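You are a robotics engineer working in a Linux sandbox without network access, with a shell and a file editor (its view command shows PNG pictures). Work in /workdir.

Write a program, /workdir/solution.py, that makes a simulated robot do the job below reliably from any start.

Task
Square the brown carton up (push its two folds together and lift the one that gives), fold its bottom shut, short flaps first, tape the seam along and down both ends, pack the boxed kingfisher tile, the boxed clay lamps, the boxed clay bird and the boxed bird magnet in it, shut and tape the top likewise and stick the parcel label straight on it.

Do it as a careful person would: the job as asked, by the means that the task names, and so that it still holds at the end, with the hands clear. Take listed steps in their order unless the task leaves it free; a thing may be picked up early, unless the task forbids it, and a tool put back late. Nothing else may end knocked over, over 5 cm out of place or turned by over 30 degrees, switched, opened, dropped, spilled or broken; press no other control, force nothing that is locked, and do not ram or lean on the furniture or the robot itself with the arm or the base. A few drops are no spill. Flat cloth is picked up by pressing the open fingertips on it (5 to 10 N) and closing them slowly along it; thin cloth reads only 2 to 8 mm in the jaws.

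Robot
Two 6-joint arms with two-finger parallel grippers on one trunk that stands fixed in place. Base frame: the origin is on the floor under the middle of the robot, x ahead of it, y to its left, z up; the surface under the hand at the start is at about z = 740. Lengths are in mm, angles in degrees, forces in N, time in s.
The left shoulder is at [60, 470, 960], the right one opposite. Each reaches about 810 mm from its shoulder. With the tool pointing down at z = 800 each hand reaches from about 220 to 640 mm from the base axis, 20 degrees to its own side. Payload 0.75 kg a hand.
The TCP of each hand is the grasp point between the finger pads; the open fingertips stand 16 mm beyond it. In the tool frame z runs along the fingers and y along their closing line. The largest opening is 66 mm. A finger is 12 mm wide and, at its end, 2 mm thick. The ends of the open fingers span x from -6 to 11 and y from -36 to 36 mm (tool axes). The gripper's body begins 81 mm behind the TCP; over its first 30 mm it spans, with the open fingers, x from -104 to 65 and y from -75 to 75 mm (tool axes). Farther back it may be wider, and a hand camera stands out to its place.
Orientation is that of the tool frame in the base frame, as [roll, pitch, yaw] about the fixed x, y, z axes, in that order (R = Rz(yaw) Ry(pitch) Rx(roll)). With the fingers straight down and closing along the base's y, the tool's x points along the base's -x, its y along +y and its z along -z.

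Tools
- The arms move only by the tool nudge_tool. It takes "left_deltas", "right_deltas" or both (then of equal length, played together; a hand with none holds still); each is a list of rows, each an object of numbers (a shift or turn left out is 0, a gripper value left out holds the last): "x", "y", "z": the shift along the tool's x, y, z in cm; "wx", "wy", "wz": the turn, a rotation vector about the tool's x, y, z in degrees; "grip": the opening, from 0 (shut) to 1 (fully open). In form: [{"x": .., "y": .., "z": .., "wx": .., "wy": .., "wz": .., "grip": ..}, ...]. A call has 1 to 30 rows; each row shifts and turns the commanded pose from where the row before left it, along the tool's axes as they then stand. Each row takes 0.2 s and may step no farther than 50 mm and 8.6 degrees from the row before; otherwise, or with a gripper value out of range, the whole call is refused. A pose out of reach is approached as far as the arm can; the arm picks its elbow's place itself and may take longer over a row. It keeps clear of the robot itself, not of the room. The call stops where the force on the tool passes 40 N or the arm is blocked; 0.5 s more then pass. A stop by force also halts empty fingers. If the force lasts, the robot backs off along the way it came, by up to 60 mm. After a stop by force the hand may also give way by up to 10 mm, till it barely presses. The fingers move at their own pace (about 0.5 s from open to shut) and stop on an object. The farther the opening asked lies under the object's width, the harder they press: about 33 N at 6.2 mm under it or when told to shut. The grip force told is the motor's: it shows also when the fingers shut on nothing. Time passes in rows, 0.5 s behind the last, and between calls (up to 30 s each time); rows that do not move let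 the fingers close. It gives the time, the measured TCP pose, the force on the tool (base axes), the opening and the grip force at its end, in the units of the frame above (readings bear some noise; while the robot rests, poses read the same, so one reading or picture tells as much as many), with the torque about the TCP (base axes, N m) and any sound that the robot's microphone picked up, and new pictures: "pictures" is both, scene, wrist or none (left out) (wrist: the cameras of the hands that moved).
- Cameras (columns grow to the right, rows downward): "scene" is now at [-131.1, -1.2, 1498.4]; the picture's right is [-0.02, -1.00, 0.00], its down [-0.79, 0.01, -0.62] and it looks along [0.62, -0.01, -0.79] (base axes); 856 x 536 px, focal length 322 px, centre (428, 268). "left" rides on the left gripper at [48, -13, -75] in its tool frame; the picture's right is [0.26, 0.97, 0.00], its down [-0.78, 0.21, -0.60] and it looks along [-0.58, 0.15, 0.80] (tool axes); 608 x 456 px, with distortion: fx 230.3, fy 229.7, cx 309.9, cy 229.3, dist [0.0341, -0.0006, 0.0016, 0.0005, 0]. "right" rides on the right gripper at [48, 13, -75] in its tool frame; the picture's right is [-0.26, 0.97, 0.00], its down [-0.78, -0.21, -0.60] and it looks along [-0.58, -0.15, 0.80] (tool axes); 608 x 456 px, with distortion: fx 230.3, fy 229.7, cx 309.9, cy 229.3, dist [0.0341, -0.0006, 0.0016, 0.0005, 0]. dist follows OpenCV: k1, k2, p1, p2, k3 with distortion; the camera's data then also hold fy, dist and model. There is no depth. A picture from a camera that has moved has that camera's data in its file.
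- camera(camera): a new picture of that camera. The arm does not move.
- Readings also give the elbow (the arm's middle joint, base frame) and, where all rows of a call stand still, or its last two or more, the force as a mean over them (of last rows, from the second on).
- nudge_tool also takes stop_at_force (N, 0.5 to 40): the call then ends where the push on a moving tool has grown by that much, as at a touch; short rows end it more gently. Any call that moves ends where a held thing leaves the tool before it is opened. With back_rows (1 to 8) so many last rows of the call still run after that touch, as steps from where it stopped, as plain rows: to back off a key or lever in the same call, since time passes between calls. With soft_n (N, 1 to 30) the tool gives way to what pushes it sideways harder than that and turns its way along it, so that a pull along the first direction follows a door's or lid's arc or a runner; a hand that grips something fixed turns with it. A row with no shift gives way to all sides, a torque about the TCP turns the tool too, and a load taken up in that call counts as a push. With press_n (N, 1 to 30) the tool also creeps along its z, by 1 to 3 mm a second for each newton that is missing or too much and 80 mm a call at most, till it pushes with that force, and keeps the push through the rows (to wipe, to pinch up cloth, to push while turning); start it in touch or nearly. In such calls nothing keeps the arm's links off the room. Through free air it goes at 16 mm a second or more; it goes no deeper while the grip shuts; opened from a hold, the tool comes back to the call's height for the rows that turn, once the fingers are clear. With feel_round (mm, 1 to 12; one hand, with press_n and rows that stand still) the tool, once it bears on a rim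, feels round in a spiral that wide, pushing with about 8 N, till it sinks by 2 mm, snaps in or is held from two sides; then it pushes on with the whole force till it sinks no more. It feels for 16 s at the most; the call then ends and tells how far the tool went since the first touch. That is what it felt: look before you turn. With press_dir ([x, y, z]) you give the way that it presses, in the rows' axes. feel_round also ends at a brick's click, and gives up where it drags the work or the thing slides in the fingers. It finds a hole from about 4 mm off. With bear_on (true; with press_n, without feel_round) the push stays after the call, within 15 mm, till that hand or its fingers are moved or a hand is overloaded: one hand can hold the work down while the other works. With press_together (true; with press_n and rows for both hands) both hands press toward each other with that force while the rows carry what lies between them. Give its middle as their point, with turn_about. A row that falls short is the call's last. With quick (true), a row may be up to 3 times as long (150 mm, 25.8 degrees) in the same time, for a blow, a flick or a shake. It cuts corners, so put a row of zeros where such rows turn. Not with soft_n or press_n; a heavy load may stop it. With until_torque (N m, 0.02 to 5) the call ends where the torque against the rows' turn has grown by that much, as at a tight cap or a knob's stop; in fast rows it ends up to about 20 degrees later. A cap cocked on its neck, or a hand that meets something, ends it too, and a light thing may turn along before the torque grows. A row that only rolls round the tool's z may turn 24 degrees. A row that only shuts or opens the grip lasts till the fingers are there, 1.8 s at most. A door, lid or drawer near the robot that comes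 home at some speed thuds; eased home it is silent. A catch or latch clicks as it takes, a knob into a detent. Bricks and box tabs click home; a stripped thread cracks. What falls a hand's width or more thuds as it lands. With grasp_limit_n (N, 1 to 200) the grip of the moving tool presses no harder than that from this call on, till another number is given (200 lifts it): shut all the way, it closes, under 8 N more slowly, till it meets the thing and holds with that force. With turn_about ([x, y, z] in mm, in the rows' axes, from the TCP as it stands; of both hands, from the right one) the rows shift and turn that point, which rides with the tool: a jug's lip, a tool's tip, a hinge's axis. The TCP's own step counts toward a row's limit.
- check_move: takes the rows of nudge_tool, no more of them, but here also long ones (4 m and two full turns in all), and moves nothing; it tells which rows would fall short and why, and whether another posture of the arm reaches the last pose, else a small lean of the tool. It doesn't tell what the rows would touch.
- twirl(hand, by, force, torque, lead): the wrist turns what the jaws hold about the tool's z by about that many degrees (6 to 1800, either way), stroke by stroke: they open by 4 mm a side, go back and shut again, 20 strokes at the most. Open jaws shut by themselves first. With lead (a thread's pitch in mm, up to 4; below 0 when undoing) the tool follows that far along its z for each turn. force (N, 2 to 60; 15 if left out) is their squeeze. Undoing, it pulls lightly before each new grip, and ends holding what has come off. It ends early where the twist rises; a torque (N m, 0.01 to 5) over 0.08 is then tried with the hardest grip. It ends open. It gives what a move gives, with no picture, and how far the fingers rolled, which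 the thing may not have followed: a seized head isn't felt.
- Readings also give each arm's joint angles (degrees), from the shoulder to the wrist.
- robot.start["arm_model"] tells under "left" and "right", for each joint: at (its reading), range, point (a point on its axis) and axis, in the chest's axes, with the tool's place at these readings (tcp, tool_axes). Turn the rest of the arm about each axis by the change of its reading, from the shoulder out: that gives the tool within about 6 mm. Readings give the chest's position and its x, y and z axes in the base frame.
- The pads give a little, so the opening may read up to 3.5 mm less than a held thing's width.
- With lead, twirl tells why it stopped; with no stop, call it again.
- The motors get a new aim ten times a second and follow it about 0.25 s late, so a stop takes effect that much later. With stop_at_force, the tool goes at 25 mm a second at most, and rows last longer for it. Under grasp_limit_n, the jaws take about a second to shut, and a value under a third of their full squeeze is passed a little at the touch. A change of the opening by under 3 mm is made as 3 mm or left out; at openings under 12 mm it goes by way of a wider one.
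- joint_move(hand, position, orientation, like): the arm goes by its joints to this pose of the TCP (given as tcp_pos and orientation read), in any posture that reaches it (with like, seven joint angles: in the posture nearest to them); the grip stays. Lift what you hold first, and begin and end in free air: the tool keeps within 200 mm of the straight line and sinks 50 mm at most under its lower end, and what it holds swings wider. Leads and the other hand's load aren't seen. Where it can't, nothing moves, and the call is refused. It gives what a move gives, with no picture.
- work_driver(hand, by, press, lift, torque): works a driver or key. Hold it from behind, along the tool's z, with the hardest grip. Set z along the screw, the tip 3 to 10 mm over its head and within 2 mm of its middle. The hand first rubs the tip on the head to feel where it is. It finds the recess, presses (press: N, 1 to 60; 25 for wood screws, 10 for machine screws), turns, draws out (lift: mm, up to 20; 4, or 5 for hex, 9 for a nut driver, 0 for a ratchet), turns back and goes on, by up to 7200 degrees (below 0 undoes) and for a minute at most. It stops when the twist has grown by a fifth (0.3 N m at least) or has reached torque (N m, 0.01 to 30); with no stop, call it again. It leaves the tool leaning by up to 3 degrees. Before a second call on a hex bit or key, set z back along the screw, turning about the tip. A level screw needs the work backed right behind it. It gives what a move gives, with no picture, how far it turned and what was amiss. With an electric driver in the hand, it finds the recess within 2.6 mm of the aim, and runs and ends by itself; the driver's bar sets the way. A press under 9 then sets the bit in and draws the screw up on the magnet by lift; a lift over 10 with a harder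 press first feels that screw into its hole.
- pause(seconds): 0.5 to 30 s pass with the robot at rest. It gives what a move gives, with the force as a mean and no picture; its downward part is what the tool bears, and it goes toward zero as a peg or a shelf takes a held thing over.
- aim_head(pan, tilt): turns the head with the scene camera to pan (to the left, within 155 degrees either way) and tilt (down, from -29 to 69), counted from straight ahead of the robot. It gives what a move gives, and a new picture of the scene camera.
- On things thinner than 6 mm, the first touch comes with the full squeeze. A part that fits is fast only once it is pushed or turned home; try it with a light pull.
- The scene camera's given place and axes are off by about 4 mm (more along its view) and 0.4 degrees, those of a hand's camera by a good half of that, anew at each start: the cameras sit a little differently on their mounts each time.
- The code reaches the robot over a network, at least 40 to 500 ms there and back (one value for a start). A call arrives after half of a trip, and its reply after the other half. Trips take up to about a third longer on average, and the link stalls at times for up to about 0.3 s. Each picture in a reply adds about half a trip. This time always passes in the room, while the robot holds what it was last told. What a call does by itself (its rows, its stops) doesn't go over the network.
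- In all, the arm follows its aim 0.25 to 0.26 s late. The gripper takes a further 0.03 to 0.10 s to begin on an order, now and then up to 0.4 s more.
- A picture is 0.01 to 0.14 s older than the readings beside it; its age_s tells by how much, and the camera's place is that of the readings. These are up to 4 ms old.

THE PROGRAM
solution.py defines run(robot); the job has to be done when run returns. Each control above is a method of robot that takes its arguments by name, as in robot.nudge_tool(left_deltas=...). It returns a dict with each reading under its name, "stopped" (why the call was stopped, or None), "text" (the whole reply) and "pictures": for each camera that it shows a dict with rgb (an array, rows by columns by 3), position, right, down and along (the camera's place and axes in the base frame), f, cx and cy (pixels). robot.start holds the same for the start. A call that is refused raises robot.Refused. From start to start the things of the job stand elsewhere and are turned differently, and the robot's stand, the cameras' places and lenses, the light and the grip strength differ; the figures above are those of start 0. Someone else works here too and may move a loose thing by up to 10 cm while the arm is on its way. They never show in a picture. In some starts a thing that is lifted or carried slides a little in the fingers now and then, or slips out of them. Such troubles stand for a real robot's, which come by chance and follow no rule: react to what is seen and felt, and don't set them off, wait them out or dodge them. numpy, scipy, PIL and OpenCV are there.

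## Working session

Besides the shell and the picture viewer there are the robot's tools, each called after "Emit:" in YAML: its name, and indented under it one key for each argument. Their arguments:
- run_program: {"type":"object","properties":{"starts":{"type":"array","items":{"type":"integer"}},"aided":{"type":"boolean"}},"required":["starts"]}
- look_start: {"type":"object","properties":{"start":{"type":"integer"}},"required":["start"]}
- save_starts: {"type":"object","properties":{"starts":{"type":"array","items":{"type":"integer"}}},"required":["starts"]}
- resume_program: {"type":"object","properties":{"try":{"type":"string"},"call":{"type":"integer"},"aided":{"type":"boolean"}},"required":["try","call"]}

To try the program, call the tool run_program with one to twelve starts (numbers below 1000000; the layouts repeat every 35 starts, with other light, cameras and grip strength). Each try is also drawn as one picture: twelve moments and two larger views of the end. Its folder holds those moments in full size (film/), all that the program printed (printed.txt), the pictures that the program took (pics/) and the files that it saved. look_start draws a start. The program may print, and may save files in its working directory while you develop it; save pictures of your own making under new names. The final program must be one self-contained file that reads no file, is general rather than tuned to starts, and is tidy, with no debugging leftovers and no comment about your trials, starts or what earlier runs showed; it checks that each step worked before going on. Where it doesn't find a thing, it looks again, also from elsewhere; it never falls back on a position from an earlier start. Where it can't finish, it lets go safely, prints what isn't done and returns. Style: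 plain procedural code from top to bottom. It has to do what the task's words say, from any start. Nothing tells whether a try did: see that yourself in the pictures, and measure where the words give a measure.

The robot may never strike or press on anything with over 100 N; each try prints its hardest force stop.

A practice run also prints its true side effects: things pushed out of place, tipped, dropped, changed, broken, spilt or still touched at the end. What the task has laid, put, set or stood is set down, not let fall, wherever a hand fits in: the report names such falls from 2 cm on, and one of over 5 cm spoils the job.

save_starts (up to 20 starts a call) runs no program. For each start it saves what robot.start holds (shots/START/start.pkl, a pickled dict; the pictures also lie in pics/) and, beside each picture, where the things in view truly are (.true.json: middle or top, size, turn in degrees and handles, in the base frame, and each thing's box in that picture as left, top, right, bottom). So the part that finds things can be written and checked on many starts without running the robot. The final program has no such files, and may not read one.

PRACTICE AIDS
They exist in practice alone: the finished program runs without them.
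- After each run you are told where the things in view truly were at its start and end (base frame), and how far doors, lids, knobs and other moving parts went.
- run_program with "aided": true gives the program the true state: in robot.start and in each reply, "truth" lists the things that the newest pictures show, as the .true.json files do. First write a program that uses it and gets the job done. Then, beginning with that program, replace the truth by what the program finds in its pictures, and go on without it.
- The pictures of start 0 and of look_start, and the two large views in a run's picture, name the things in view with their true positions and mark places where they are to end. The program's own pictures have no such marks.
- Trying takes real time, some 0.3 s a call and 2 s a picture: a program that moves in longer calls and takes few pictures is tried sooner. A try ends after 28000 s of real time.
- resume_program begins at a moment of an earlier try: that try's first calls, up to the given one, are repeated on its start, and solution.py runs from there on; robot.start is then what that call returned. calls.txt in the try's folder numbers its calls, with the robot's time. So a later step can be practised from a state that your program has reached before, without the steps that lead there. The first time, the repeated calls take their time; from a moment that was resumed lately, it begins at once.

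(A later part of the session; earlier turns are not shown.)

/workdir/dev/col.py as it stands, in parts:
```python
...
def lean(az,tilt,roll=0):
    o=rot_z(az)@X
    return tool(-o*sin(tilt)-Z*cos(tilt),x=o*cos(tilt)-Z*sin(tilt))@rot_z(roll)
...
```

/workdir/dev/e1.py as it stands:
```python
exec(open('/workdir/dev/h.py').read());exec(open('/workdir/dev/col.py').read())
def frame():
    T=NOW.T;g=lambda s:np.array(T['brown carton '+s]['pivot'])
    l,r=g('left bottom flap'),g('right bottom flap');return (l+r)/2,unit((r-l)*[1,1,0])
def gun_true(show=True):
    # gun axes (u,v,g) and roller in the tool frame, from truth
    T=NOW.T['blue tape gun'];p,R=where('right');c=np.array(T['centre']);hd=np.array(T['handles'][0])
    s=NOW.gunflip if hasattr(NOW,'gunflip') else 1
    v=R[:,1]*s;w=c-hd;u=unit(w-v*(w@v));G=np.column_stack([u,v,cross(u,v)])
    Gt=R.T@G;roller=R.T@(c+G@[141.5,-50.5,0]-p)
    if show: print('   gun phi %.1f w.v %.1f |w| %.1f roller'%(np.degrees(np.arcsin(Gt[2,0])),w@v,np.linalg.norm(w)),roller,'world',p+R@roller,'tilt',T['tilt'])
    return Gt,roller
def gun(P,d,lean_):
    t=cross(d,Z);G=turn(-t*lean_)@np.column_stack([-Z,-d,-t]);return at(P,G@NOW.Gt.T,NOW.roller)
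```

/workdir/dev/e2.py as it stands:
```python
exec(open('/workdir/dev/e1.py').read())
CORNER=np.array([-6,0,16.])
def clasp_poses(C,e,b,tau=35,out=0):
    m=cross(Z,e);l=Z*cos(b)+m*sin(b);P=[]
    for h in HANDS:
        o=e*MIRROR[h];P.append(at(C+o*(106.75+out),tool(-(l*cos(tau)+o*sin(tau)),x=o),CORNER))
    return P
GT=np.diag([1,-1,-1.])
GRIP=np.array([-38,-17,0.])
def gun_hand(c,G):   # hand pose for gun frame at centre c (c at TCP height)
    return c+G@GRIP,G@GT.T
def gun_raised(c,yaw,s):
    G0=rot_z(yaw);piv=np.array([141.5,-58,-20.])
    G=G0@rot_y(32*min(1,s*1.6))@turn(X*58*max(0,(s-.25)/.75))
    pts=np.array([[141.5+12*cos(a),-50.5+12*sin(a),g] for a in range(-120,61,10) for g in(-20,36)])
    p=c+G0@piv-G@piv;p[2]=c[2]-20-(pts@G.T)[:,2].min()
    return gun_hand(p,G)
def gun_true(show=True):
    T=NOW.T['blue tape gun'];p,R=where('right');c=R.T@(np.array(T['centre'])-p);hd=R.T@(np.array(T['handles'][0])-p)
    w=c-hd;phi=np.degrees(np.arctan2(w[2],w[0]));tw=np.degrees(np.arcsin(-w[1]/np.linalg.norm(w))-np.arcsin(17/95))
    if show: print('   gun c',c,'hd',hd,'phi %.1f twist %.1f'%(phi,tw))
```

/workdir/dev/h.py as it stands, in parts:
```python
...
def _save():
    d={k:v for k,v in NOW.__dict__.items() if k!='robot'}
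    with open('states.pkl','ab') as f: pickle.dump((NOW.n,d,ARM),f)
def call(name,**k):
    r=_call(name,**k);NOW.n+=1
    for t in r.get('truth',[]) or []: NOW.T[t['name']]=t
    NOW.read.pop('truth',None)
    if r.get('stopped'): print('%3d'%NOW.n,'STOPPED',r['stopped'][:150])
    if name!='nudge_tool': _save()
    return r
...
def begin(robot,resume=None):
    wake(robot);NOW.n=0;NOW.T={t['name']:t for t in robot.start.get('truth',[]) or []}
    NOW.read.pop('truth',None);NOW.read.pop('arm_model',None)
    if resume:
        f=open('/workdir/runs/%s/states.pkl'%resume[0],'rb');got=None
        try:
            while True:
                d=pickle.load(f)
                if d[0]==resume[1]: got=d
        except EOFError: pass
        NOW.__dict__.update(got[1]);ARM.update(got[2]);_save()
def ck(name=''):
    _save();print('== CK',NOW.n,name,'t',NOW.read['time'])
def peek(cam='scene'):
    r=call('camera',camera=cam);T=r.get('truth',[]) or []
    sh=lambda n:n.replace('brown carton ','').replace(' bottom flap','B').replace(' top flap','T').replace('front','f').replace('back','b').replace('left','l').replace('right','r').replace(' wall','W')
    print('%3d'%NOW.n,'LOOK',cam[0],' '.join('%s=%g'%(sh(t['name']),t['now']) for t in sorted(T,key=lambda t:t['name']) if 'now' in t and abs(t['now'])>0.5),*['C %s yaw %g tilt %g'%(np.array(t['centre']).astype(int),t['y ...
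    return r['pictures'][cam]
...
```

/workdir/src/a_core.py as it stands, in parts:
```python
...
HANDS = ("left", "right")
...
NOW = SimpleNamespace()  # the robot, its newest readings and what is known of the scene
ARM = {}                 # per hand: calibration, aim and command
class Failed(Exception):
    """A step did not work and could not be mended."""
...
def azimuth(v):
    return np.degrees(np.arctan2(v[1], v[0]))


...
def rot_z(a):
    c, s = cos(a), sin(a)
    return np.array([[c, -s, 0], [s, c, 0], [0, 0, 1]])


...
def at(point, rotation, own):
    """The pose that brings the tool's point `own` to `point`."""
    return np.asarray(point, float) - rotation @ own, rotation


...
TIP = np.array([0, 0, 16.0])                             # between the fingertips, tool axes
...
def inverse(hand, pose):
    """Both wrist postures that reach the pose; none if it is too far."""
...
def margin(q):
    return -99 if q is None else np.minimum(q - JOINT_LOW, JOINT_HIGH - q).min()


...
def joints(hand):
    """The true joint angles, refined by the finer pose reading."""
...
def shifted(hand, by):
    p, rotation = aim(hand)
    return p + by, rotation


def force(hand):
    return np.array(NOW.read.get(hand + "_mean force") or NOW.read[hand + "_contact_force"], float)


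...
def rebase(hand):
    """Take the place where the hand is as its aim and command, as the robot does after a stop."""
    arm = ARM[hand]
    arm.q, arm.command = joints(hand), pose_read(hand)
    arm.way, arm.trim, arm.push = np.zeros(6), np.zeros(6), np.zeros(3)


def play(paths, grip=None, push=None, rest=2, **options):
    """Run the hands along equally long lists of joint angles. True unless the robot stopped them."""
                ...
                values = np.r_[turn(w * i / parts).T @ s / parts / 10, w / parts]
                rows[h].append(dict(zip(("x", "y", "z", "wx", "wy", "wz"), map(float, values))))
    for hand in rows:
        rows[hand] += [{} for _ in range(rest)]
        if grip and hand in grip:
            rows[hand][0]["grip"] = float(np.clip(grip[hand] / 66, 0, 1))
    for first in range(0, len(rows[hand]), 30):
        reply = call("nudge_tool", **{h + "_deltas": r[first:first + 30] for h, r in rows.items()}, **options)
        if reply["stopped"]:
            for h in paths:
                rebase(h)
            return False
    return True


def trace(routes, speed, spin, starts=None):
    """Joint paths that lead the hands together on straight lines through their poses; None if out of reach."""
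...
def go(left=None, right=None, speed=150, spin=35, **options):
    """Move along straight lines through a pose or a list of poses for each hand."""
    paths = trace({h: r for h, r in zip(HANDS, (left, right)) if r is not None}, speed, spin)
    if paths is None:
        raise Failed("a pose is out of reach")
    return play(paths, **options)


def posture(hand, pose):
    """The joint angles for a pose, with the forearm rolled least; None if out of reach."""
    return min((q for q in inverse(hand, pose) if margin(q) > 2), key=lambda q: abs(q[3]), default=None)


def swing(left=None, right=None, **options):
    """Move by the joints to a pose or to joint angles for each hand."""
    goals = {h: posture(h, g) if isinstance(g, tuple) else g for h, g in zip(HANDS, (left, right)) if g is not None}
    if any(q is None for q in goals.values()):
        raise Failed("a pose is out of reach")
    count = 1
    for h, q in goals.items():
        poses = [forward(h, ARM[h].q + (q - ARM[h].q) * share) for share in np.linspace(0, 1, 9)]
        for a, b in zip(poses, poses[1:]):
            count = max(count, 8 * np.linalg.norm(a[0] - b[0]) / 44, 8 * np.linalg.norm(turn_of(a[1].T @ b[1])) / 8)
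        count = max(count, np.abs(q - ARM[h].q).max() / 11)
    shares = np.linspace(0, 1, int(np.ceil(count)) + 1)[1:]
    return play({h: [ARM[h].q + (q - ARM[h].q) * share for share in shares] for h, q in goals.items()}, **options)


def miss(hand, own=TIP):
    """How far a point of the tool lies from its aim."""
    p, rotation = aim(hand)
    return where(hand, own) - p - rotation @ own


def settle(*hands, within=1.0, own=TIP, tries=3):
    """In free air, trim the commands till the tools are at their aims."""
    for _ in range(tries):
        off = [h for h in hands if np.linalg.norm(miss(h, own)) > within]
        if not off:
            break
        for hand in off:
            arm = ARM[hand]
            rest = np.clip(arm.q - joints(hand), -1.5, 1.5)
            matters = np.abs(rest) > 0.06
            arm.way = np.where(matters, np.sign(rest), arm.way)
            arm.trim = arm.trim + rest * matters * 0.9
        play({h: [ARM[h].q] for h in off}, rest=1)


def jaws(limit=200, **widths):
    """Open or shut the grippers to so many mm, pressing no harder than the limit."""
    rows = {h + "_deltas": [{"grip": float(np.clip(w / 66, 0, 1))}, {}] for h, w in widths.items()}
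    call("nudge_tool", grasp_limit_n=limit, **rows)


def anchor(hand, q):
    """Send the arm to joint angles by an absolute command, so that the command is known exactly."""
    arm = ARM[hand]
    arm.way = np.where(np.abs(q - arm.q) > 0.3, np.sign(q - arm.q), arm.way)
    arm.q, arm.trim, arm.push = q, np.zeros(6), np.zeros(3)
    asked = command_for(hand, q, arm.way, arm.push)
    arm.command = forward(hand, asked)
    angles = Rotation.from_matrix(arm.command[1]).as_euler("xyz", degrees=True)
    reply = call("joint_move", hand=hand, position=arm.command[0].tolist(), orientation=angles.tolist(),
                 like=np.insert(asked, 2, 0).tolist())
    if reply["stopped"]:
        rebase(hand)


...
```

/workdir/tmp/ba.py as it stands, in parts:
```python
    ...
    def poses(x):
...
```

Emit:
resume_program:
  try: "runs/036_start1"
  call: 131
  aided: true

```text
start 1: the program crashed; ended at 283 s after 26 calls; force stops 1, the hardest at 52 N; side effects: sh carton back bottom is still touched; sh carton front bottom is still touched; picture: runs/042_start1/film.png
truly, at the start (base frame, mm): brown carton middle [426.0, 110.0, 742.0], turned -88.0 degrees; boxed kingfisher tile middle [507.0, 516.0, 765.0], turned 157.0 degrees; brown carton inside top [382.0, 109.0, 818.0], turned -88.0 degrees; boxed clay lamps middle [310.0, 370.0, 767.0], turned 96.0 degrees; boxed clay bird middle [347.0, 485.0, 770.0], turned -3.0 degrees; boxed bird magnet middle [396.0, 339.0, 763.0], turned 55.0 degrees; parcel label middle [429.0, -378.0, 827.0], turned -92.0 degrees; brown carton back bottom flap middle [343.0, -43.0, 751.0], turned to 0.0 degrees (shut 90.0, open 0.0); brown carton back wall middle [432.0, -40.0, 751.0], turned to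 178.0 degrees (shut 90.0, open 0.0); brown carton front bottom flap middle [338.0, 107.0, 742.0], turned to 0.0 degrees (shut 90.0, open 0.0); brown carton left bottom flap middle [340.0, 137.0, 748.0], turned to 0.0 degrees (shut 90.0, open 0.0); brown carton left wall middle [425.0, 140.0, 748.0], turned to 2.0 degrees (shut 90.0, open 0.0); brown carton back top flap middle [521.0, -36.0, 751.0], turned to 0.0 degrees (shut 90.0, open 0.0); brown carton front top flap middle [515.0, 114.0, 742.0], turned to 0.0 degrees (shut 90.0, open 0.0); brown carton left top flap middle [510.0, 144.0, 748.0], turned to 0.0 degrees (shut 90.0, open 0.0); order ware board middle [430.0, 384.0, 746.0], turned -88.0 degrees
truly, at the end (base frame, mm): brown carton middle [320.0, -29.0, 866.0], turned -49.0 degrees; boxed kingfisher tile middle [507.0, 516.0, 765.0], turned 157.0 degrees; brown carton inside top [377.0, 22.0, 911.0], turned -49.0 degrees; boxed clay lamps middle [310.0, 370.0, 767.0], turned 96.0 degrees; boxed clay bird middle [347.0, 486.0, 770.0], turned -3.0 degrees; boxed bird magnet middle [396.0, 339.0, 763.0], turned 55.0 degrees; parcel label middle [425.0, -377.0, 827.0], turned -93.0 degrees; brown carton left bottom flap middle [333.0, 72.0, 914.0], turned to 88.8 degrees (shut 90.0, open 0.0); brown carton back bottom flap middle [412.0, 47.0, 934.0], turned to 63.7 degrees (shut 90.0, open 0.0); brown carton left wall middle [308.0, 101.0, 866.0], turned to 88.7 degrees (shut 90.0, open 0.0); brown carton front bottom flap middle [347.0, -5.0, 930.0], turned to 70.2 degrees (shut 90.0, open 0.0); blue tape gun middle [427.0, -248.0, 781.0], turned -1.0 degrees; label feeder middle [451.0, -378.0, 789.0], turned -93.0 degrees; brown carton back wall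 middle [437.0, 70.0, 866.0], turned to 91.3 degrees (shut 90.0, open 0.0); packing ware board middle [427.0, -314.0, 746.0], turned -92.0 degrees; brown carton right bottom flap middle [424.0, -31.0, 914.0], turned to 88.6 degrees (shut 90.0, open 0.0)
truly, parts that move: brown carton back bottom flap turns from 90 (shut) to 0 (open) degrees: 0 at the start, 0 to 64.8 on the way, 63.7 at the end; brown carton back wall turns from 90 (shut) to 0 (open) degrees: 178 at the start, 91.2 to 178 on the way, 91.3 at the end; brown carton front bottom flap turns from 90 (shut) to 0 (open) degrees: 0 at the start, 0 to 71 on the way, 70.2 at the end; brown carton left bottom flap turns from 90 (shut) to 0 (open) degrees: 0 at the start, 0 to 88.9 on the way, 88.8 at the end; brown carton left wall turns from 90 (shut) to 0 (open) degrees: 2 at the start, 2 to 88.8 on the way, 88.7 at the end; brown carton back top flap turns from 90 (shut) to 0 (open) degrees: 0 at the start, -0.8 to 1.3 on the way, 1.3 at the end; brown carton front top flap turns from 90 (shut) to 0 (open) degrees: 0 at the start, 0 to 2 on the way, 0.8 at the end; brown carton left top flap turns from 90 (shut) to 0 (open) degrees: 0 at the start, 0 to 0 on the way, -0 at the end
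d t 264.3
144 l tip [ 253.2  119.  1033.8] miss [-4.4 11.2 26.8] F [-0.1  0.2 -3. ] g 65.8 | r tip [ 511.6 -205.6 1010.4] miss [ 3.9 -9.7 22. ] F [ 7.1  1.9 -0.2] g 65.8
145 l tip [ 337.3   74.4 1024.9] miss [-5.2 13.3 22.9] F [-2.8  4.2 -1.7] g 65.8 | r tip [ 389.8 -269.5  904.2] miss [ 1.4 -8.9 22.2] F [ 4.9  2.5 -0.7] g 65.8
[57.   2.3 97.5 -6.3 47.8 11.4] [  31.3   11.9  105.3   -0.1   63.1 -146.6]
146 l tip [337.2  75.9 996.4] miss [-5.3 14.8 24.4] F [ 0.6 -1.   2.2] g 65.8 | r tip [ 388.9 -270.   838.5] miss [ 0.5 -9.3 21.5] F [0.4 0.1 1.5] g 65.8
147 LOOK s bB=46.5 bW=91.2 fB=47.9 lB=87.8 lW=88.8 rB=87.7 rW=88.8 C [320 -30 866] yaw -48 tilt 90
148 l tip [337.2  75.9 967.8] miss [-5.3 14.8 25.8] F [ 0.6 -0.8  2.6] g 66.0 | r tip [ 389.1 -269.6  794.9] miss [ 0.7 -8.9 22.9] F [ 0.8 -0.   2.1] g 65.8
149 l tip [336.9  79.5 941.8] miss [-5.6 18.4 20.8] F [ 1.4 -1.4  8.5] g 65.8
150 LOOK s bB=63.3 bW=91.2 fB=69.8 lB=88.8 lW=88.8 rB=88.5 C [320 -29 867] yaw -49 tilt 90
151 r tip [ 388.  -261.2  787.1] miss [-0.4 -0.6 15.1] F [-3.5 -3.   1.9] g 65.8
152 r tip [ 390.7 -259.9  785.4] miss [ 2.2  0.8 13.4] F [-11.   -5.1  16.8] g 66.0
153 r tip [ 391.5 -259.8  785.3] miss [ 3.   0.9 13.3] F [-17.5  -8.   33.3] g 66.0
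154 STOPPED stopped in row 1 (right hand): the force on the tool passed its limit at 52 N (the readings are from after the stop); the commanded pose is now the me
154 jaws {'right': (58.7, 0.0)}
155 LOOK r bB=64.7 bW=91.2 fB=71 lB=88.9 lW=88.8 rB=88.6 C [319 -29 867] yaw -49 tilt 90
   gun c [ 39.  -10.7  -0.1] hd [-54.   10.   -1.2] phi 0.6 twist 2.2
== CK 155 gripped t 279.2
156 r tip [ 417.  -285.   885.3] miss [ -2.7 -14.3  22.4] F [-4.7 -0.6  0.1] g 60.3
157 LOOK s bB=63.8 bW=91.3 fB=70.2 lB=88.8 lW=88.7 rB=88.6 C [320 -29 866] yaw -49 tilt 90
   gun c [52.8 -6.7 97.5] hd [-28.6  31.4 128.9] phi -21.1 twist 13.2
[  14.2   26.8   92.8   27.6   80.7 -164. ]
Traceback (most recent call last):
  File "solution.py", line 32, in run
    go(right=[gun_raised(c,-2,s) for s in part],speed=80,spin=25);peek();gun_true();print(joints('right'))
    ~~^^^^^^^^^^^^^^^^^^^^^^^^^^^^^^^^^^^^^^^^^^^^^^^^^^^^^^^^^^^
  File "/workdir/src/a_core.py", line 268, in go
    raise Failed("a pose is out of reach")
<run_path>.Failed: a pose is out of reach
```

```bash
cd /workdir && head -24 runs/042_start1/printed.txt | cut -c1-200; sed -n 125,150p runs/042_start1/calls.txt | cut -c1-150
```

```text
132 jaws {'left': (65.8, 0.0), 'right': (65.8, 0.0)}
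133 l tip [ 450.5  122.9 1048.6] miss [-2.8 -2.2  0.4] F [ 5.9 -2.8  1.2] g 65.8 | r tip [ 321.2 -103.  1045.6] miss [-0.4  1.1 -2.4] F [3.4 3.6 0.5] g 65.8
134 l tip [353.7 171.7 941.4] miss [-1.2 -1.4  1.4] F [ 3.4 -2.9 -0.3] g 65.8 | r tip [ 413.6 -137.3  938.4] miss [ 1.5 -2.2 -1.6] F [ 0.5 -0.2  1.7] g 65.8
135 l tip [356.5 157.  904.4] miss [-3.   8.5 34.4] F [ 0.6 -1.5  0.9] g 65.8 | r tip [ 408.1 -120.8  893.2] miss [  0.6 -10.3  23.2] F [0.  0.3 2.1] g 65.8
136 LOOK s bB=46.7 bW=91.3 fB=48.1 lB=87.9 lW=88.7 rB=87.8 rW=88.7 C [307   7 866] yaw -80 tilt 90
137 l tip [354.8 132.9 899.3] miss [-9.2  9.  29.3] F [-2.6  3.6  1.1] g 65.8 | r tip [396.8 -87.2 894.4] miss [-6.2 -1.2 24.4] F [-2.9 -3.   0.8] g 65.8
138 LOOK s bB=46.6 bT=-0.8 bW=91.3 fB=48 fT=1.8 lB=87.9 lW=88.7 rB=87.8 rW=88.7 C [307   7 866] yaw -80 tilt 90
139 l tip [291.3  90.8 897.2] miss [-4.6 15.1 27.2] F [-1.4  5.5  0. ] g 65.8 | r tip [459.3 -57.1 898.6] miss [-4.8 -1.3 28.6] F [-4.3 -4.5  3.8] g 66.0
140 LOOK s bB=46.5 bT=1.3 bW=91.3 fB=47.9 fT=0.8 lB=87.8 lW=88.7 rB=87.7 rW=88.7 C [320 -30 866] yaw -48 tilt 90
141 l tip [269.8 105.  897.9] miss [-6.4 13.8 27.9] F [ 1.3 -4.7 -1.8] g 65.8 | r tip [485.7 -80.4 892.7] miss [ 1.9 -9.3 22.7] F [-6.2 -3.   0. ] g 65.8
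142 LOOK s bB=46.5 bW=91.2 fB=47.9 fT=0.8 lB=87.8 lW=88.8 rB=87.7 rW=88.8 C [320 -30 866] yaw -48 tilt 90
143 l tip [255.  115.4 977.2] miss [-5.5 12.  27.2] F [ 0.2  0.6 -3.2] g 65.8 | r tip [503.2 -91.5 970.8] miss [ 3.6 -8.  20.8] F [ 0.5  0.3 -2.3] g 65.8
== CK 143 yawed t 264.3
144 l tip [ 253.2  119.  1033.8] miss [-4.4 11.2 26.8] F [-0.1  0.2 -3. ] g 65.8 | r tip [ 511.6 -205.6 1010.4] miss [ 3.9 -9.7 22. ] F [ 7.1  1.9 -0.2] g 65.8
145 l tip [ 337.3   74.4 1024.9] miss [-5.2 13.3 22.9] F [-2.8  4.2 -1.7] g 65.8 | r tip [ 389.8 -269.5  904.2] miss [ 1.4 -8.9 22.2] F [ 4.9  2.5 -0.7] g 65.8
[57.   2.3 97.5 -6.3 47.8 11.4] [  31.3   11.9  105.3   -0.1   63.1 -146.6]
146 l tip [337.2  75.9 996.4] miss [-5.3 14.8 24.4] F [ 0.6 -1.   2.2] g 65.8 | r tip [ 388.9 -270.   838.5] miss [ 0.5 -9.3 21.5] F [0.4 0.1 1.5] g 65.8
147 LOOK s bB=46.5 bW=91.2 fB=47.9 lB=87.8 lW=88.8 rB=87.7 rW=88.8 C [320 -30 866] yaw -48 tilt 90
148 l tip [337.2  75.9 967.8] miss [-5.3 14.8 25.8] F [ 0.6 -0.8  2.6] g 66.0 | r tip [ 389.1 -269.6  794.9] miss [ 0.7 -8.9 22.9] F [ 0.8 -0.   2.1] g 65.8
149 l tip [336.9  79.5 941.8] miss [-5.6 18.4 20.8] F [ 1.4 -1.4  8.5] g 65.8
150 LOOK s bB=63.3 bW=91.2 fB=69.8 lB=88.8 lW=88.8 rB=88.5 C [320 -29 867] yaw -49 tilt 90
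151 r tip [ 388.  -261.2  787.1] miss [-0.4 -0.6 15.1] F [-3.5 -3.   1.9] g 65.8
152 r tip [ 390.7 -259.9  785.4] miss [ 2.2  0.8 13.4] F [-11.   -5.1  16.8] g 66.0
153 r tip [ 391.5 -259.8  785.3] miss [ 3.   0.9 13.3] F [-17.5  -8.   33.3] g 66.0
125 231.2 s nudge_tool
126 231.4 s camera
127 242.1 s pause
128 245.0 s nudge_tool
129 245.1 s camera
130 246.8 s nudge_tool
131 247.0 s camera
132 248.5 s nudge_tool
133 250.4 s nudge_tool
134 252.8 s nudge_tool
135 254.5 s nudge_tool
136 254.6 s camera
137 256.6 s nudge_tool
138 256.7 s camera
139 260.3 s nudge_tool
140 260.4 s camera
141 262.3 s nudge_tool
142 262.4 s camera
143 264.3 s nudge_tool
144 266.2 s nudge_tool
145 268.9 s nudge_tool
146 270.5 s nudge_tool
147 270.6 s camera
148 273.0 s nudge_tool
149 274.9 s nudge_tool
150 275.0 s camera
```

```bash
cd /workdir && cat > solution.py <<'EOF'
exec(open('/workdir/dev/e2.py').read())
def run(robot):
    begin(robot,('042_start1',134))
    C,e=frame();C=C-Z*43
    global _call
    c0=_call
    def logged(name,**k):
        print({a:(np.array([[r.get(x,0) for x in('x','y','z','wx','wy','wz')] for r in b]).round(2).tolist() if 'deltas' in a else b) for a,b in k.items()})
        r=c0(name,**k);print(r['text'][:900]);return r
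    _call=logged
    go(*clasp_poses(C,e,-30,out=25))
    print(joints('left'),joints('right'))
EOF
```

```text
(no output)
```

Emit:
resume_program:
  try: "runs/042_start1"
  call: 134
  aided: true

```text
start 1: the program ran to its end; ended at 254 s after 1 calls; force stops 0; side effects: none; picture: runs/043_start1/film.png
truly, at the start (base frame, mm): brown carton middle [426.0, 110.0, 742.0], turned -88.0 degrees; boxed kingfisher tile middle [507.0, 516.0, 765.0], turned 157.0 degrees; brown carton inside top [382.0, 109.0, 818.0], turned -88.0 degrees; boxed clay lamps middle [310.0, 370.0, 767.0], turned 96.0 degrees; boxed clay bird middle [347.0, 485.0, 770.0], turned -3.0 degrees; boxed bird magnet middle [396.0, 339.0, 763.0], turned 55.0 degrees; parcel label middle [429.0, -378.0, 827.0], turned -92.0 degrees; brown carton back bottom flap middle [343.0, -43.0, 751.0], turned to 0.0 degrees (shut 90.0, open 0.0); brown carton back wall middle [432.0, -40.0, 751.0], turned to 178.0 degrees (shut 90.0, open 0.0); brown carton front bottom flap middle [338.0, 107.0, 742.0], turned to 0.0 degrees (shut 90.0, open 0.0); brown carton left bottom flap middle [340.0, 137.0, 748.0], turned to 0.0 degrees (shut 90.0, open 0.0); brown carton left wall middle [425.0, 140.0, 748.0], turned to 2.0 degrees (shut 90.0, open 0.0); brown carton back top flap middle [521.0, -36.0, 751.0], turned to 0.0 degrees (shut 90.0, open 0.0); brown carton front top flap middle [515.0, 114.0, 742.0], turned to 0.0 degrees (shut 90.0, open 0.0); brown carton left top flap middle [510.0, 144.0, 748.0], turned to 0.0 degrees (shut 90.0, open 0.0); order ware board middle [430.0, 384.0, 746.0], turned -88.0 degrees
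truly, at the end (base frame, mm): brown carton middle [307.0, 7.0, 866.0], turned -80.0 degrees; boxed clay lamps middle [310.0, 370.0, 767.0], turned 96.0 degrees; boxed clay bird middle [347.0, 486.0, 770.0], turned -3.0 degrees; boxed bird magnet middle [396.0, 339.0, 763.0], turned 55.0 degrees; parcel label middle [429.0, -378.0, 827.0], turned -92.0 degrees; brown carton right wall middle [403.0, -86.0, 866.0], turned to 88.7 degrees (shut 90.0, open 0.0); brown carton left wall middle [364.0, 124.0, 866.0], turned to 88.7 degrees (shut 90.0, open 0.0); brown carton left bottom flap middle [370.0, 87.0, 915.0], turned to 87.9 degrees (shut 90.0, open 0.0); brown carton right bottom flap middle [396.0, -48.0, 915.0], turned to 87.8 degrees (shut 90.0, open 0.0); brown carton right top flap middle [403.0, -86.0, 782.0], turned to 0.0 degrees (shut 90.0, open 0.0); brown carton left top flap middle [364.0, 124.0, 782.0], turned to -0.0 degrees (shut 90.0, open 0.0); brown carton front bottom flap middle [335.0, 12.0, 943.0], turned to 48.1 degrees (shut 90.0, open 0.0); brown carton back bottom flap middle [432.0, 27.0, 943.0], turned to 46.7 degrees (shut 90.0, open 0.0); blue tape gun middle [427.0, -245.0, 781.0], turned -2.0 degrees; brown carton back wall middle [459.0, 32.0, 866.0], turned to 91.3 degrees (shut 90.0, open 0.0); brown carton front top flap middle [309.0, 7.0, 778.0], turned to 2.0 degrees (shut 90.0, open 0.0)
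truly, parts that move: brown carton back bottom flap turns from 90 (shut) to 0 (open) degrees: 0 at the start, 0 to 46.7 on the way, 46.7 at the end; brown carton back wall turns from 90 (shut) to 0 (open) degrees: 178 at the start, 91.3 to 178 on the way, 91.3 at the end; brown carton front bottom flap turns from 90 (shut) to 0 (open) degrees: 0 at the start, 0 to 48.1 on the way, 48.1 at the end; brown carton left bottom flap turns from 90 (shut) to 0 (open) degrees: 0 at the start, 0 to 87.9 on the way, 87.9 at the end; brown carton left wall turns from 90 (shut) to 0 (open) degrees: 2 at the start, 2 to 88.7 on the way, 88.7 at the end; brown carton back top flap turns from 90 (shut) to 0 (open) degrees: 0 at the start, -0.8 to 0 on the way, -0.8 at the end; brown carton front top flap turns from 90 (shut) to 0 (open) degrees: 0 at the start, 0 to 2 on the way, 2 at the end; brown carton left top flap turns from 90 (shut) to 0 (open) degrees: 0 at the start, 0 to 0 on the way, -0 at the end
{'left_deltas': [[1.15, -1.73, 2.88, 1.02, 1.19, 0.04], [0.43, -0.89, 2.13, -0.75, -0.2, 0.0], [-0.19, -0.69, 2.14, -0.77, -1.25, -0.05], [0.0, 0.0, 0.0, 0.0, 0.0, 0.0], [0.0, 0.0, 0.0, 0.0, 0.0, 0.0]], 'right_deltas': [[0.22, 1.24, 2.19, -0.09, -0.23, -0.2], [0.39, 1.14, 2.13, 0.04, -0.12, -0.02], [0.39, 1.13, 2.13, 0.07, -0.12, -0.02], [0.0, 0.0, 0.0, 0.0, 0.0, 0.0], [0.0, 0.0, 0.0, 0.0, 0.0, 0.0]]}
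time: 254.3
left_tcp_pos: [350.4, 170.4, 912.5]
left_orientation: [145.8, 30.5, 83.4]
left_contact_force: [-0.7, -1.4, 1.5]
left_moment: [0.07, 0.01, 0.08]
left_grip_width: 65.8
left_finger_force: 0.1
left_joint angles: [47.1, -0.2, 0.0, 133.3, -47.4, 3.6, 6.4]
left_elbow: [99.9, 427.0, 1260.3]
left hand out of reach, approached as far as the arm can: row 2 (row 2: the arm can't take that pose from this posture; short by 9.0 mm and 0.0 degrees)
right_tcp_pos: [402.0, -133.2, 901.8]
right_orientation: [-144.2, 28.7, -57.3]
right_contact_force: [0.4, 0.5, 1.7]
right_moment: [0.0, 0.08, 0.13]
right_grip_width: 65.8
right_finger_force: 0.0
right_joint angles: [36.1, 13.0, 0.0, 117.6, 67.6, 22.4, -135.4]
right_elbow: [160.8, -396.0, 1239.0]
left joints allow a turn about the tool's z of: [210.0, -170.0]
right joints allow a turn about the tool's z of: [310.0, -40.0]
chest position: [0.1, -0.1
135 l tip [357.2 157.5 904.9] miss [-2.3  9.  34.9] F [-0.7 -1.4  1.5] g 65.8 | r tip [ 408.4 -120.5  893. ] miss [  0.9 -10.   23. ] F [0.4 0.5 1.7] g 65.8
[ 46.9  -0.4 133.6 -46.8   2.8   3.9] [  35.8   13.2  117.5   68.4   21.8 -133.8]
```

```bash
cd /workdir && python3 - <<'EOF'
s=open('src/a_core.py').read()
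s=s.replace('''    arm.way, arm.trim, arm.push = np.zeros(6), np.zeros(6), np.zeros(3)
''','''    arm.way, arm.trim, arm.push, arm.adrift = np.zeros(6), np.zeros(6), np.zeros(3), True
''')
s=s.replace('''        if reply["stopped"]:
            for h in paths:
                rebase(h)
            return False
    return True
''','''        NOW.stop = reply["stopped"] or ("short" if "out of reach" in reply["text"] else None)
        if NOW.stop:
            for h in paths:
                rebase(h)
            return False
    return True
''')
s=s.replace('''def swing(left=None, right=None, **options):
    """Move by the joints to a pose or to joint angles for each hand."""
    goals = {h: posture(h, g) if isinstance(g, tuple) else g for h, g in zip(HANDS, (left, right)) if g is not None}
    if any(q is None for q in goals.values()):
        raise Failed("a pose is out of reach")
    count = 1
    for h, q in goals.items():
''','''def room(hand, poses):
    """The degrees left to joint limits and to a straight wrist on the way through poses, and the first joint angles."""
    found = [(-99, None)]
    for first in inverse(hand, poses[0]):
        path = trace({hand: list(poses)}, 200, 60, {hand: first})
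        if path:
            found.append((min(min(margin(q), abs(q[4])) for q in path[hand]) - abs(first[3]) / 1000, first))
    return max(found, key=lambda item: item[0])


def roomiest(hand, options, route, enough=22):
    """The first option whose route has room enough, else the best one, with the joint angles to begin at."""
    best = (3, None, None)
    for option in options:
        spare, first = room(hand, route(option))
        if spare > best[0]:
            best = spare, option, first
        if spare >= enough:
            break
    if best[2] is None:
        raise Failed("a pose is out of reach")
    return best[1:]


def swing(left=None, right=None, **options):
    """Move by the joints, through free air, to a pose or to joint angles for each hand."""
    goals = {h: posture(h, g) if isinstance(g, tuple) else g for h, g in zip(HANDS, (left, right)) if g is not None}
    if any(q is None for q in goals.values()):
        raise Failed("a pose is out of reach")
    count = 1
    for h, q in goals.items():
        if ARM[h].adrift:
            anchor(h, ARM[h].q)
''')
s=s.replace('''    return play({h: [ARM[h].q + (q - ARM[h].q) * share for share in shares] for h, q in goals.items()}, **options)
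''','''    done = play({h: [ARM[h].q + (q - ARM[h].q) * share for share in shares] for h, q in goals.items()}, **options)
    if not done and NOW.stop != "short":
        raise Failed("a hand met something on its way")
    for h, q in goals.items():
        if not done or np.abs(joints(h) - q).max() > 12:
            anchor(h, q)
''')
s=s.replace('''        off = [h for h in hands if np.linalg.norm(miss(h, own)) > within]
''','''        off = [h for h in hands if np.linalg.norm(miss(h, own)) > within and np.linalg.norm(force(h)) < 13]
''')
s=s.replace('''    arm.q, arm.trim, arm.push = q, np.zeros(6), np.zeros(3)
    asked''','''    arm.q, arm.trim, arm.push, arm.adrift = q, np.zeros(6), np.zeros(3), False
    asked''')
open('src/a_core.py','w').write(s)
s=open('dev/h.py').read()
s=s.replace("    if r.get('stopped'): print","    if 'out of reach' in r['text']: print('%3d'%NOW.n,'SHORT',[l for l in r['text'].split('\\n') if 'out of reach' in l])\n    if r.get('stopped'): print")
s=s.replace("ARM.update(got[2]);_save()","ARM.update(got[2]);_save()\n        for a in ARM.values(): a.__dict__.setdefault('adrift',False)")
open('dev/h.py','w').write(s)
EOF
cat > solution.py <<'EOF'
exec(open('/workdir/dev/e2.py').read())
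def run(robot):
    begin(robot,('036_start1',131))
    C,e=frame();C=C-Z*43
    jaws(left=66,right=66)
    for h in HANDS: ARM[h].push_at=CORNER
    go(shifted('left',Y*90+Z*20),shifted('right',-Y*90+Z*20))
    a0=azimuth(e);goal=np.array([380,10,C[2]])
    E=lambda s:rot_z(a0+(-38-a0)*s)@X
    def route(i,b):
        f=lambda C,e,out=0:clasp_poses(C,e,b,24,out)[i]
        return [f(C+Z*70,e,50),f(C,e,25),f(C,e)]+[f(C+(goal-C)*s+Z*4*(s<1),E(s)) for s in np.linspace(0,1,7)[1:]]+[f(goal,E(1),25),f(goal+Z*60,E(1),35)]
    pl=[roomiest(h,(0,-10,10,-20,-30,-40),lambda b:route(i,b)) for i,h in enumerate(HANDS)];print(pl)
    L,R=[route(i,pl[i][0]) for i in(0,1)]
    swing(pl[0][1],pl[1][1])
    go(L[1],R[1])
    go(L[2],R[2],speed=40,push={'left':e*7,'right':-e*7});e=E(1)
    go(L[3:9],R[3:9],speed=80,spin=25,push={'left':e*7,'right':-e*7});peek()
    go(L[9],R[9],push={'left':0*Z,'right':0*Z},speed=60);peek()
    go(L[10],R[10])
    ck('yawed')
    C,e=frame();C=C+4*Z;NOW.C,NOW.e=C,e;d=-e
    c=np.array([427,-245,772.]);g,R=gun_hand(c,rot_z(-2))
    RL=lean(azimuth(d),35,0);L=C+d*55
    ARM['right'].push_at=np.zeros(3);ARM['left'].push_at=TIP
    go(shifted('left',Z*80),shifted('right',-Y*100+Z*30))
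    for s in np.linspace(0,1,11): print(s,posture('right',gun_raised(c,-2,s)))
    swing(at(L+Z*85,RL,TIP),(g+Z*110,R));print(joints('left'),joints('right'))
    go(at(L+Z*55,RL,TIP),(g+Z*55,R));peek('right')
    go(at(L+Z*25,RL,TIP),(g,R),speed=40)
    go(at(L+Z*4,RL,TIP),speed=30,push={'left':-Z*12});peek()
    ck('down')
    settle('right',own=np.zeros(3),within=1.5)
    jaws(right=0);peek('right');gun_true()
    ck('gripped')
EOF
```

```text
(no output)
```

Emit:
resume_program:
  try: "runs/036_start1"
  call: 131
  aided: true

```text
start 1: the program ran to its end; ended at 275 s after 19 calls; force stops 1, the hardest at 49 N; side effects: sh carton back bottom is still touched; sh carton front bottom is still touched; sh label feed is still touched; picture: runs/044_start1/film.png
truly, at the start (base frame, mm): brown carton middle [426.0, 110.0, 742.0], turned -88.0 degrees; boxed kingfisher tile middle [507.0, 516.0, 765.0], turned 157.0 degrees; brown carton inside top [382.0, 109.0, 818.0], turned -88.0 degrees; boxed clay lamps middle [310.0, 370.0, 767.0], turned 96.0 degrees; boxed clay bird middle [347.0, 485.0, 770.0], turned -3.0 degrees; boxed bird magnet middle [396.0, 339.0, 763.0], turned 55.0 degrees; parcel label middle [429.0, -378.0, 827.0], turned -92.0 degrees; brown carton back bottom flap middle [343.0, -43.0, 751.0], turned to 0.0 degrees (shut 90.0, open 0.0); brown carton back wall middle [432.0, -40.0, 751.0], turned to 178.0 degrees (shut 90.0, open 0.0); brown carton front bottom flap middle [338.0, 107.0, 742.0], turned to 0.0 degrees (shut 90.0, open 0.0); brown carton left bottom flap middle [340.0, 137.0, 748.0], turned to 0.0 degrees (shut 90.0, open 0.0); brown carton left wall middle [425.0, 140.0, 748.0], turned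 to 2.0 degrees (shut 90.0, open 0.0); brown carton back top flap middle [521.0, -36.0, 751.0], turned to 0.0 degrees (shut 90.0, open 0.0); brown carton front top flap middle [515.0, 114.0, 742.0], turned to 0.0 degrees (shut 90.0, open 0.0); brown carton left top flap middle [510.0, 144.0, 748.0], turned to 0.0 degrees (shut 90.0, open 0.0); order ware board middle [430.0, 384.0, 746.0], turned -88.0 degrees
truly, at the end (base frame, mm): brown carton middle [355.0, -18.0, 866.0], turned -37.0 degrees; boxed kingfisher tile middle [507.0, 516.0, 765.0], turned 157.0 degrees; brown carton inside top [401.0, 44.0, 911.0], turned -37.0 degrees; boxed clay lamps middle [310.0, 370.0, 767.0], turned 96.0 degrees; boxed clay bird middle [347.0, 486.0, 770.0], turned -3.0 degrees; boxed bird magnet middle [396.0, 339.0, 763.0], turned 55.0 degrees; parcel label middle [428.0, -374.0, 827.0], turned -93.0 degrees; brown carton left bottom flap middle [347.0, 83.0, 913.0], turned to 89.6 degrees (shut 90.0, open 0.0); blue tape gun middle [427.0, -247.0, 781.0], turned -1.0 degrees; packing ware board middle [427.0, -312.0, 746.0], turned -92.0 degrees; brown carton front bottom flap middle [378.0, 13.0, 918.0], turned to 88.5 degrees (shut 90.0, open 0.0); brown carton back bottom flap middle [427.0, 73.0, 918.0], turned to 88.9 degrees (shut 90.0, open 0.0); brown carton left wall middle [317.0, 107.0, 866.0], turned to 88.6 degrees (shut 90.0, open 0.0); brown carton back wall middle [450.0, 103.0, 866.0], turned to 91.4 degrees (shut 90.0, open 0.0); label feeder middle [454.0, -375.0, 789.0], turned -93.0 degrees; brown carton right bottom flap middle [458.0, 2.0, 913.0], turned to 89.6 degrees (shut 90.0, open 0.0)
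truly, parts that move: brown carton back bottom flap turns from 90 (shut) to 0 (open) degrees: 0 at the start, 0 to 89.6 on the way, 88.9 at the end; brown carton back wall turns from 90 (shut) to 0 (open) degrees: 178 at the start, 91.2 to 178 on the way, 91.4 at the end; brown carton front bottom flap turns from 90 (shut) to 0 (open) degrees: 0 at the start, 0 to 89.2 on the way, 88.5 at the end; brown carton left bottom flap turns from 90 (shut) to 0 (open) degrees: 0 at the start, 0 to 89.7 on the way, 89.6 at the end; brown carton left wall turns from 90 (shut) to 0 (open) degrees: 2 at the start, 2 to 88.8 on the way, 88.6 at the end; brown carton back top flap turns from 90 (shut) to 0 (open) degrees: 0 at the start, -0.8 to 0 on the way, -0.7 at the end; brown carton front top flap turns from 90 (shut) to 0 (open) degrees: 0 at the start, 0 to 2 on the way, 1.2 at the end; brown carton left top flap turns from 90 (shut) to 0 (open) degrees: 0 at the start, 0 to 0 on the way, -0 at the end
46.3 bT=-0.7 bW=91.3 fB=47.8 fT=1.3 lB=87.8 lW=88.8 rB=87.7 rW=88.7 C [354 -19 866] yaw -37 tilt 90
139 l tip [275.3  90.2 870.2] miss [-0.9 -0.9  0.2] F [ 2.3 -4.9 -1.3] g 65.8 | r tip [484.4 -71.8 869.8] miss [ 0.6 -0.7 -0.2] F [-6.2 -3.5 -0.1] g 65.8
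140 LOOK s bB=46.3 bT=-0.7 bW=91.3 fB=47.7 fT=1.2 lB=87.8 lW=88.7 rB=87.7 rW=88.7 C [354 -19 866] yaw -37 tilt 90
141 l tip [266.7  97.  929.6] miss [-1.6 -0.3 -0.4] F [ 0.2  0.4 -2.7] g 65.8 | r tip [492.7 -77.8 929.7] miss [ 1.  -0.6 -0.3] F [ 0.1  0.6 -2. ] g 65.8
== CK 141 yawed t 263.2
142 l tip [ 262.1  100.3 1007.3] miss [-1.9 -0.3 -0.2] F [-0.4 -0.2 -3. ] g 65.8 | r tip [ 499.4 -188.7  969.2] miss [ 0.8 -0.8 -2.2] F [ 6.3  3.  -0.1] g 65.8
0.0 [  32.5   27.7  111.2    0.    41.1 -145.5]
0.1 [  30.9   27.7  106.7    3.6   49.9 -149.6]
0.2 [  29.3   28.4  101.7    6.2   58.8 -152.3]
0.30000000000000004 [  26.1   28.7   97.8   11.6   65.8 -157.3]
0.4 [  21.2   28.9   94.9   19.7   71.8 -163.5]
0.5 [  16.5   30.1   91.4   26.9   78.2 -167.3]
0.6000000000000001 [  12.3   32.2   87.7   33.8   84.4 -168.9]
0.7000000000000001 [   8.9   32.    89.7   40.2   84.5 -172.5]
0.8 [   5.8   31.4   93.6 -133.3  -83.3    2.5]
0.9 [   2.8   31.3   97.4 -126.8  -82.8   -2.8]
1.0 [  0.   31.7 101.1  59.7  83.1 171.7]
143 l tip [ 355.6   75.  1000.7] miss [-1.9  0.4 -1.3] F [-2.7  4.6 -1. ] g 65.8 | r tip [ 386.7 -261.2  882.1] miss [-1.7 -0.5  0.1] F [ 4.1  2.8 -0.9] g 65.8
[ 58.5   5.2  99.5 -17.8  43.8  30.6] [  32.5   14.1  106.9    0.2   59.  -145.6]
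144 l tip [355.9  74.9 971.9] miss [-1.7  0.3 -0.1] F [-0.  -0.8  2. ] g 65.8 | r tip [ 386.3 -260.9  825.5] miss [-2.1 -0.2 -1.5] F [0.4 0.4 1.9] g 65.8
145 LOOK r bB=46.3 bW=91.3 fB=47.7 lB=87.8 lW=88.7 rB=87.7 rW=88.7 C [354 -19 866] yaw -37 tilt 90
146 l tip [357.5  73.3 947.5] miss [-0.1 -1.3  5.5] F [-0.8 -0.9  6.3] g 66.0 | r tip [ 390.5 -259.2  784.7] miss [ 2.1  1.5 12.7] F [-9.9 -4.7 26.5] g 66.0
147 l tip [357.3  73.8 924.3] miss [-0.3 -0.8  3.3] F [ 2.2 -2.2 12.6] g 65.1
148 LOOK s bB=89.6 bW=91.3 fB=89.2 lB=89.7 lW=88.7 rB=89.7 C [355 -18 867] yaw -37 tilt 90
== CK 148 down t 273.5
149 STOPPED stopped in row 1 (right hand): the force on the tool passed its limit at 49 N (the readings are from after the stop); the commanded pose is now the me
149 jaws {'right': (46.0, 0.0)}
150 LOOK r bB=88.9 bW=91.4 fB=88.6 lB=89.6 lW=88.6 rB=89.7 C [355 -18 866] yaw -37 tilt 90
   gun c [ 36.9 -17.4  -4.1] hd [-54.9   4.3  -4.5] phi 0.3 twist 3.0
== CK 150 gripped t 274.6
```

```bash
cd /workdir && head -22 runs/044_start1/printed.txt | cut -c1-200; python3 dev/sheet.py 044 right 2 1.2
```

```text
132 jaws {'left': (65.8, 0.0), 'right': (65.8, 0.0)}
133 l tip [ 450.6  124.  1048.2] miss [-2.7 -1.1 -0. ] F [ 6.1 -2.9  1.4] g 65.8 | r tip [ 321.2 -103.  1045.4] miss [-0.3  1.1 -2.6] F [3.4 3.6 0.5] g 65.8
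[(0, array([ 36.5,   2.3, 111.8,  21.3,  49.8, -54.6])), (-20, array([ 37.3,   9.5, 104.8,  20.6,  39.3, -80.5]))]
134 l tip [354.3 173.2 940.1] miss [-0.6  0.1  0.1] F [ 4.3 -2.6  0.1] g 65.8 | r tip [ 413.3 -135.   939.4] miss [ 1.2  0.1 -0.6] F [-3.2 -3.  -0.5] g 65.8
135 l tip [358.2 147.8 871.4] miss [-1.3 -0.7  1.4] F [ 1.2 -0.7  2. ] g 65.8 | r tip [ 405.8 -111.8  870.1] miss [-1.8 -1.3  0.1] F [0.9 0.2 1.9] g 65.8
136 l tip [361.3 123.6 869.6] miss [-2.7 -0.3 -0.4] F [-5.1  9.2  0. ] g 65.8 | r tip [400.6 -83.6 869.5] miss [-2.4  2.3 -0.5] F [-2.6 -9.3  0.1] g 65.8
137 l tip [295.5  75.3 871. ] miss [-0.4 -0.4  1. ] F [-6.   7.8 -0.1] g 65.8 | r tip [463.1 -55.3 868.5] miss [-1.   0.4 -1.5] F [-1.9 -6.4 -0.2] g 65.8
138 LOOK s bB=46.3 bT=-0.7 bW=91.3 fB=47.8 fT=1.3 lB=87.8 lW=88.8 rB=87.7 rW=88.7 C [354 -19 866] yaw -37 tilt 90
139 l tip [275.3  90.2 870.2] miss [-0.9 -0.9  0.2] F [ 2.3 -4.9 -1.3] g 65.8 | r tip [484.4 -71.8 869.8] miss [ 0.6 -0.7 -0.2] F [-6.2 -3.5 -0.1] g 65.8
140 LOOK s bB=46.3 bT=-0.7 bW=91.3 fB=47.7 fT=1.2 lB=87.8 lW=88.7 rB=87.7 rW=88.7 C [354 -19 866] yaw -37 tilt 90
141 l tip [266.7  97.  929.6] miss [-1.6 -0.3 -0.4] F [ 0.2  0.4 -2.7] g 65.8 | r tip [492.7 -77.8 929.7] miss [ 1.  -0.6 -0.3] F [ 0.1  0.6 -2. ] g 65.8
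== CK 141 yawed t 263.2
142 l tip [ 262.1  100.3 1007.3] miss [-1.9 -0.3 -0.2] F [-0.4 -0.2 -3. ] g 65.8 | r tip [ 499.4 -188.7  969.2] miss [ 0.8 -0.8 -2.2] F [ 6.3  3.  -0.1] g 65.8
0.0 [  32.5   27.7  111.2    0.    41.1 -145.5]
0.1 [  30.9   27.7  106.7    3.6   49.9 -149.6]
0.2 [  29.3   28.4  101.7    6.2   58.8 -152.3]
0.30000000000000004 [  26.1   28.7   97.8   11.6   65.8 -157.3]
0.4 [  21.2   28.9   94.9   19.7   71.8 -163.5]
0.5 [  16.5   30.1   91.4   26.9   78.2 -167.3]
0.6000000000000001 [  12.3   32.2   87.7   33.8   84.4 -168.9]
0.7000000000000001 [   8.9   32.    89.7   40.2   84.5 -172.5]
0.8 [   5.8   31.4   93.6 -133.3  -83.3    2.5]
/workdir/runs/044_start1 2
```

View /workdir/tmp/a.png

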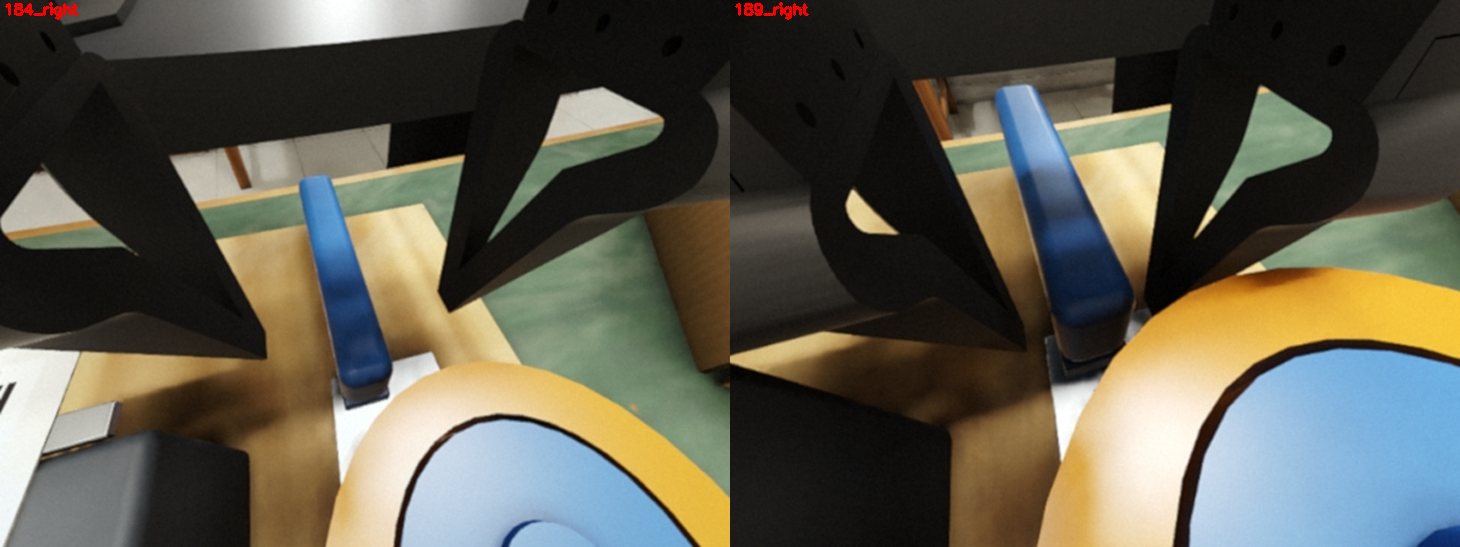

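```bash
cd /workdir && ls runs/044_start1/film && python3 - <<'EOF'
import cv2,glob,numpy as np
fs=sorted(glob.glob('/workdir/runs/044_start1/film/*.png'))[2:8]
ims=[cv2.imread(f) for f in fs];print(ims[0].shape)
H,W=ims[0].shape[:2]
ims=[cv2.resize(i[int(H*.2):int(H*.72),int(W*.28):int(W*.72)],(560,414)) for i in ims]
cv2.imwrite('tmp/a.png',np.vstack([np.hstack(ims[:3]),np.hstack(ims[3:])]))
EOF
```

```text
00_247s.png
01_247s.png
02_247s.png
03_247s.png
04_260s.png
05_260s.png
06_261s.png
07_261s.png
08_274s.png
09_274s.png
10_275s.png
11_275s.png
(400, 640, 3)
```

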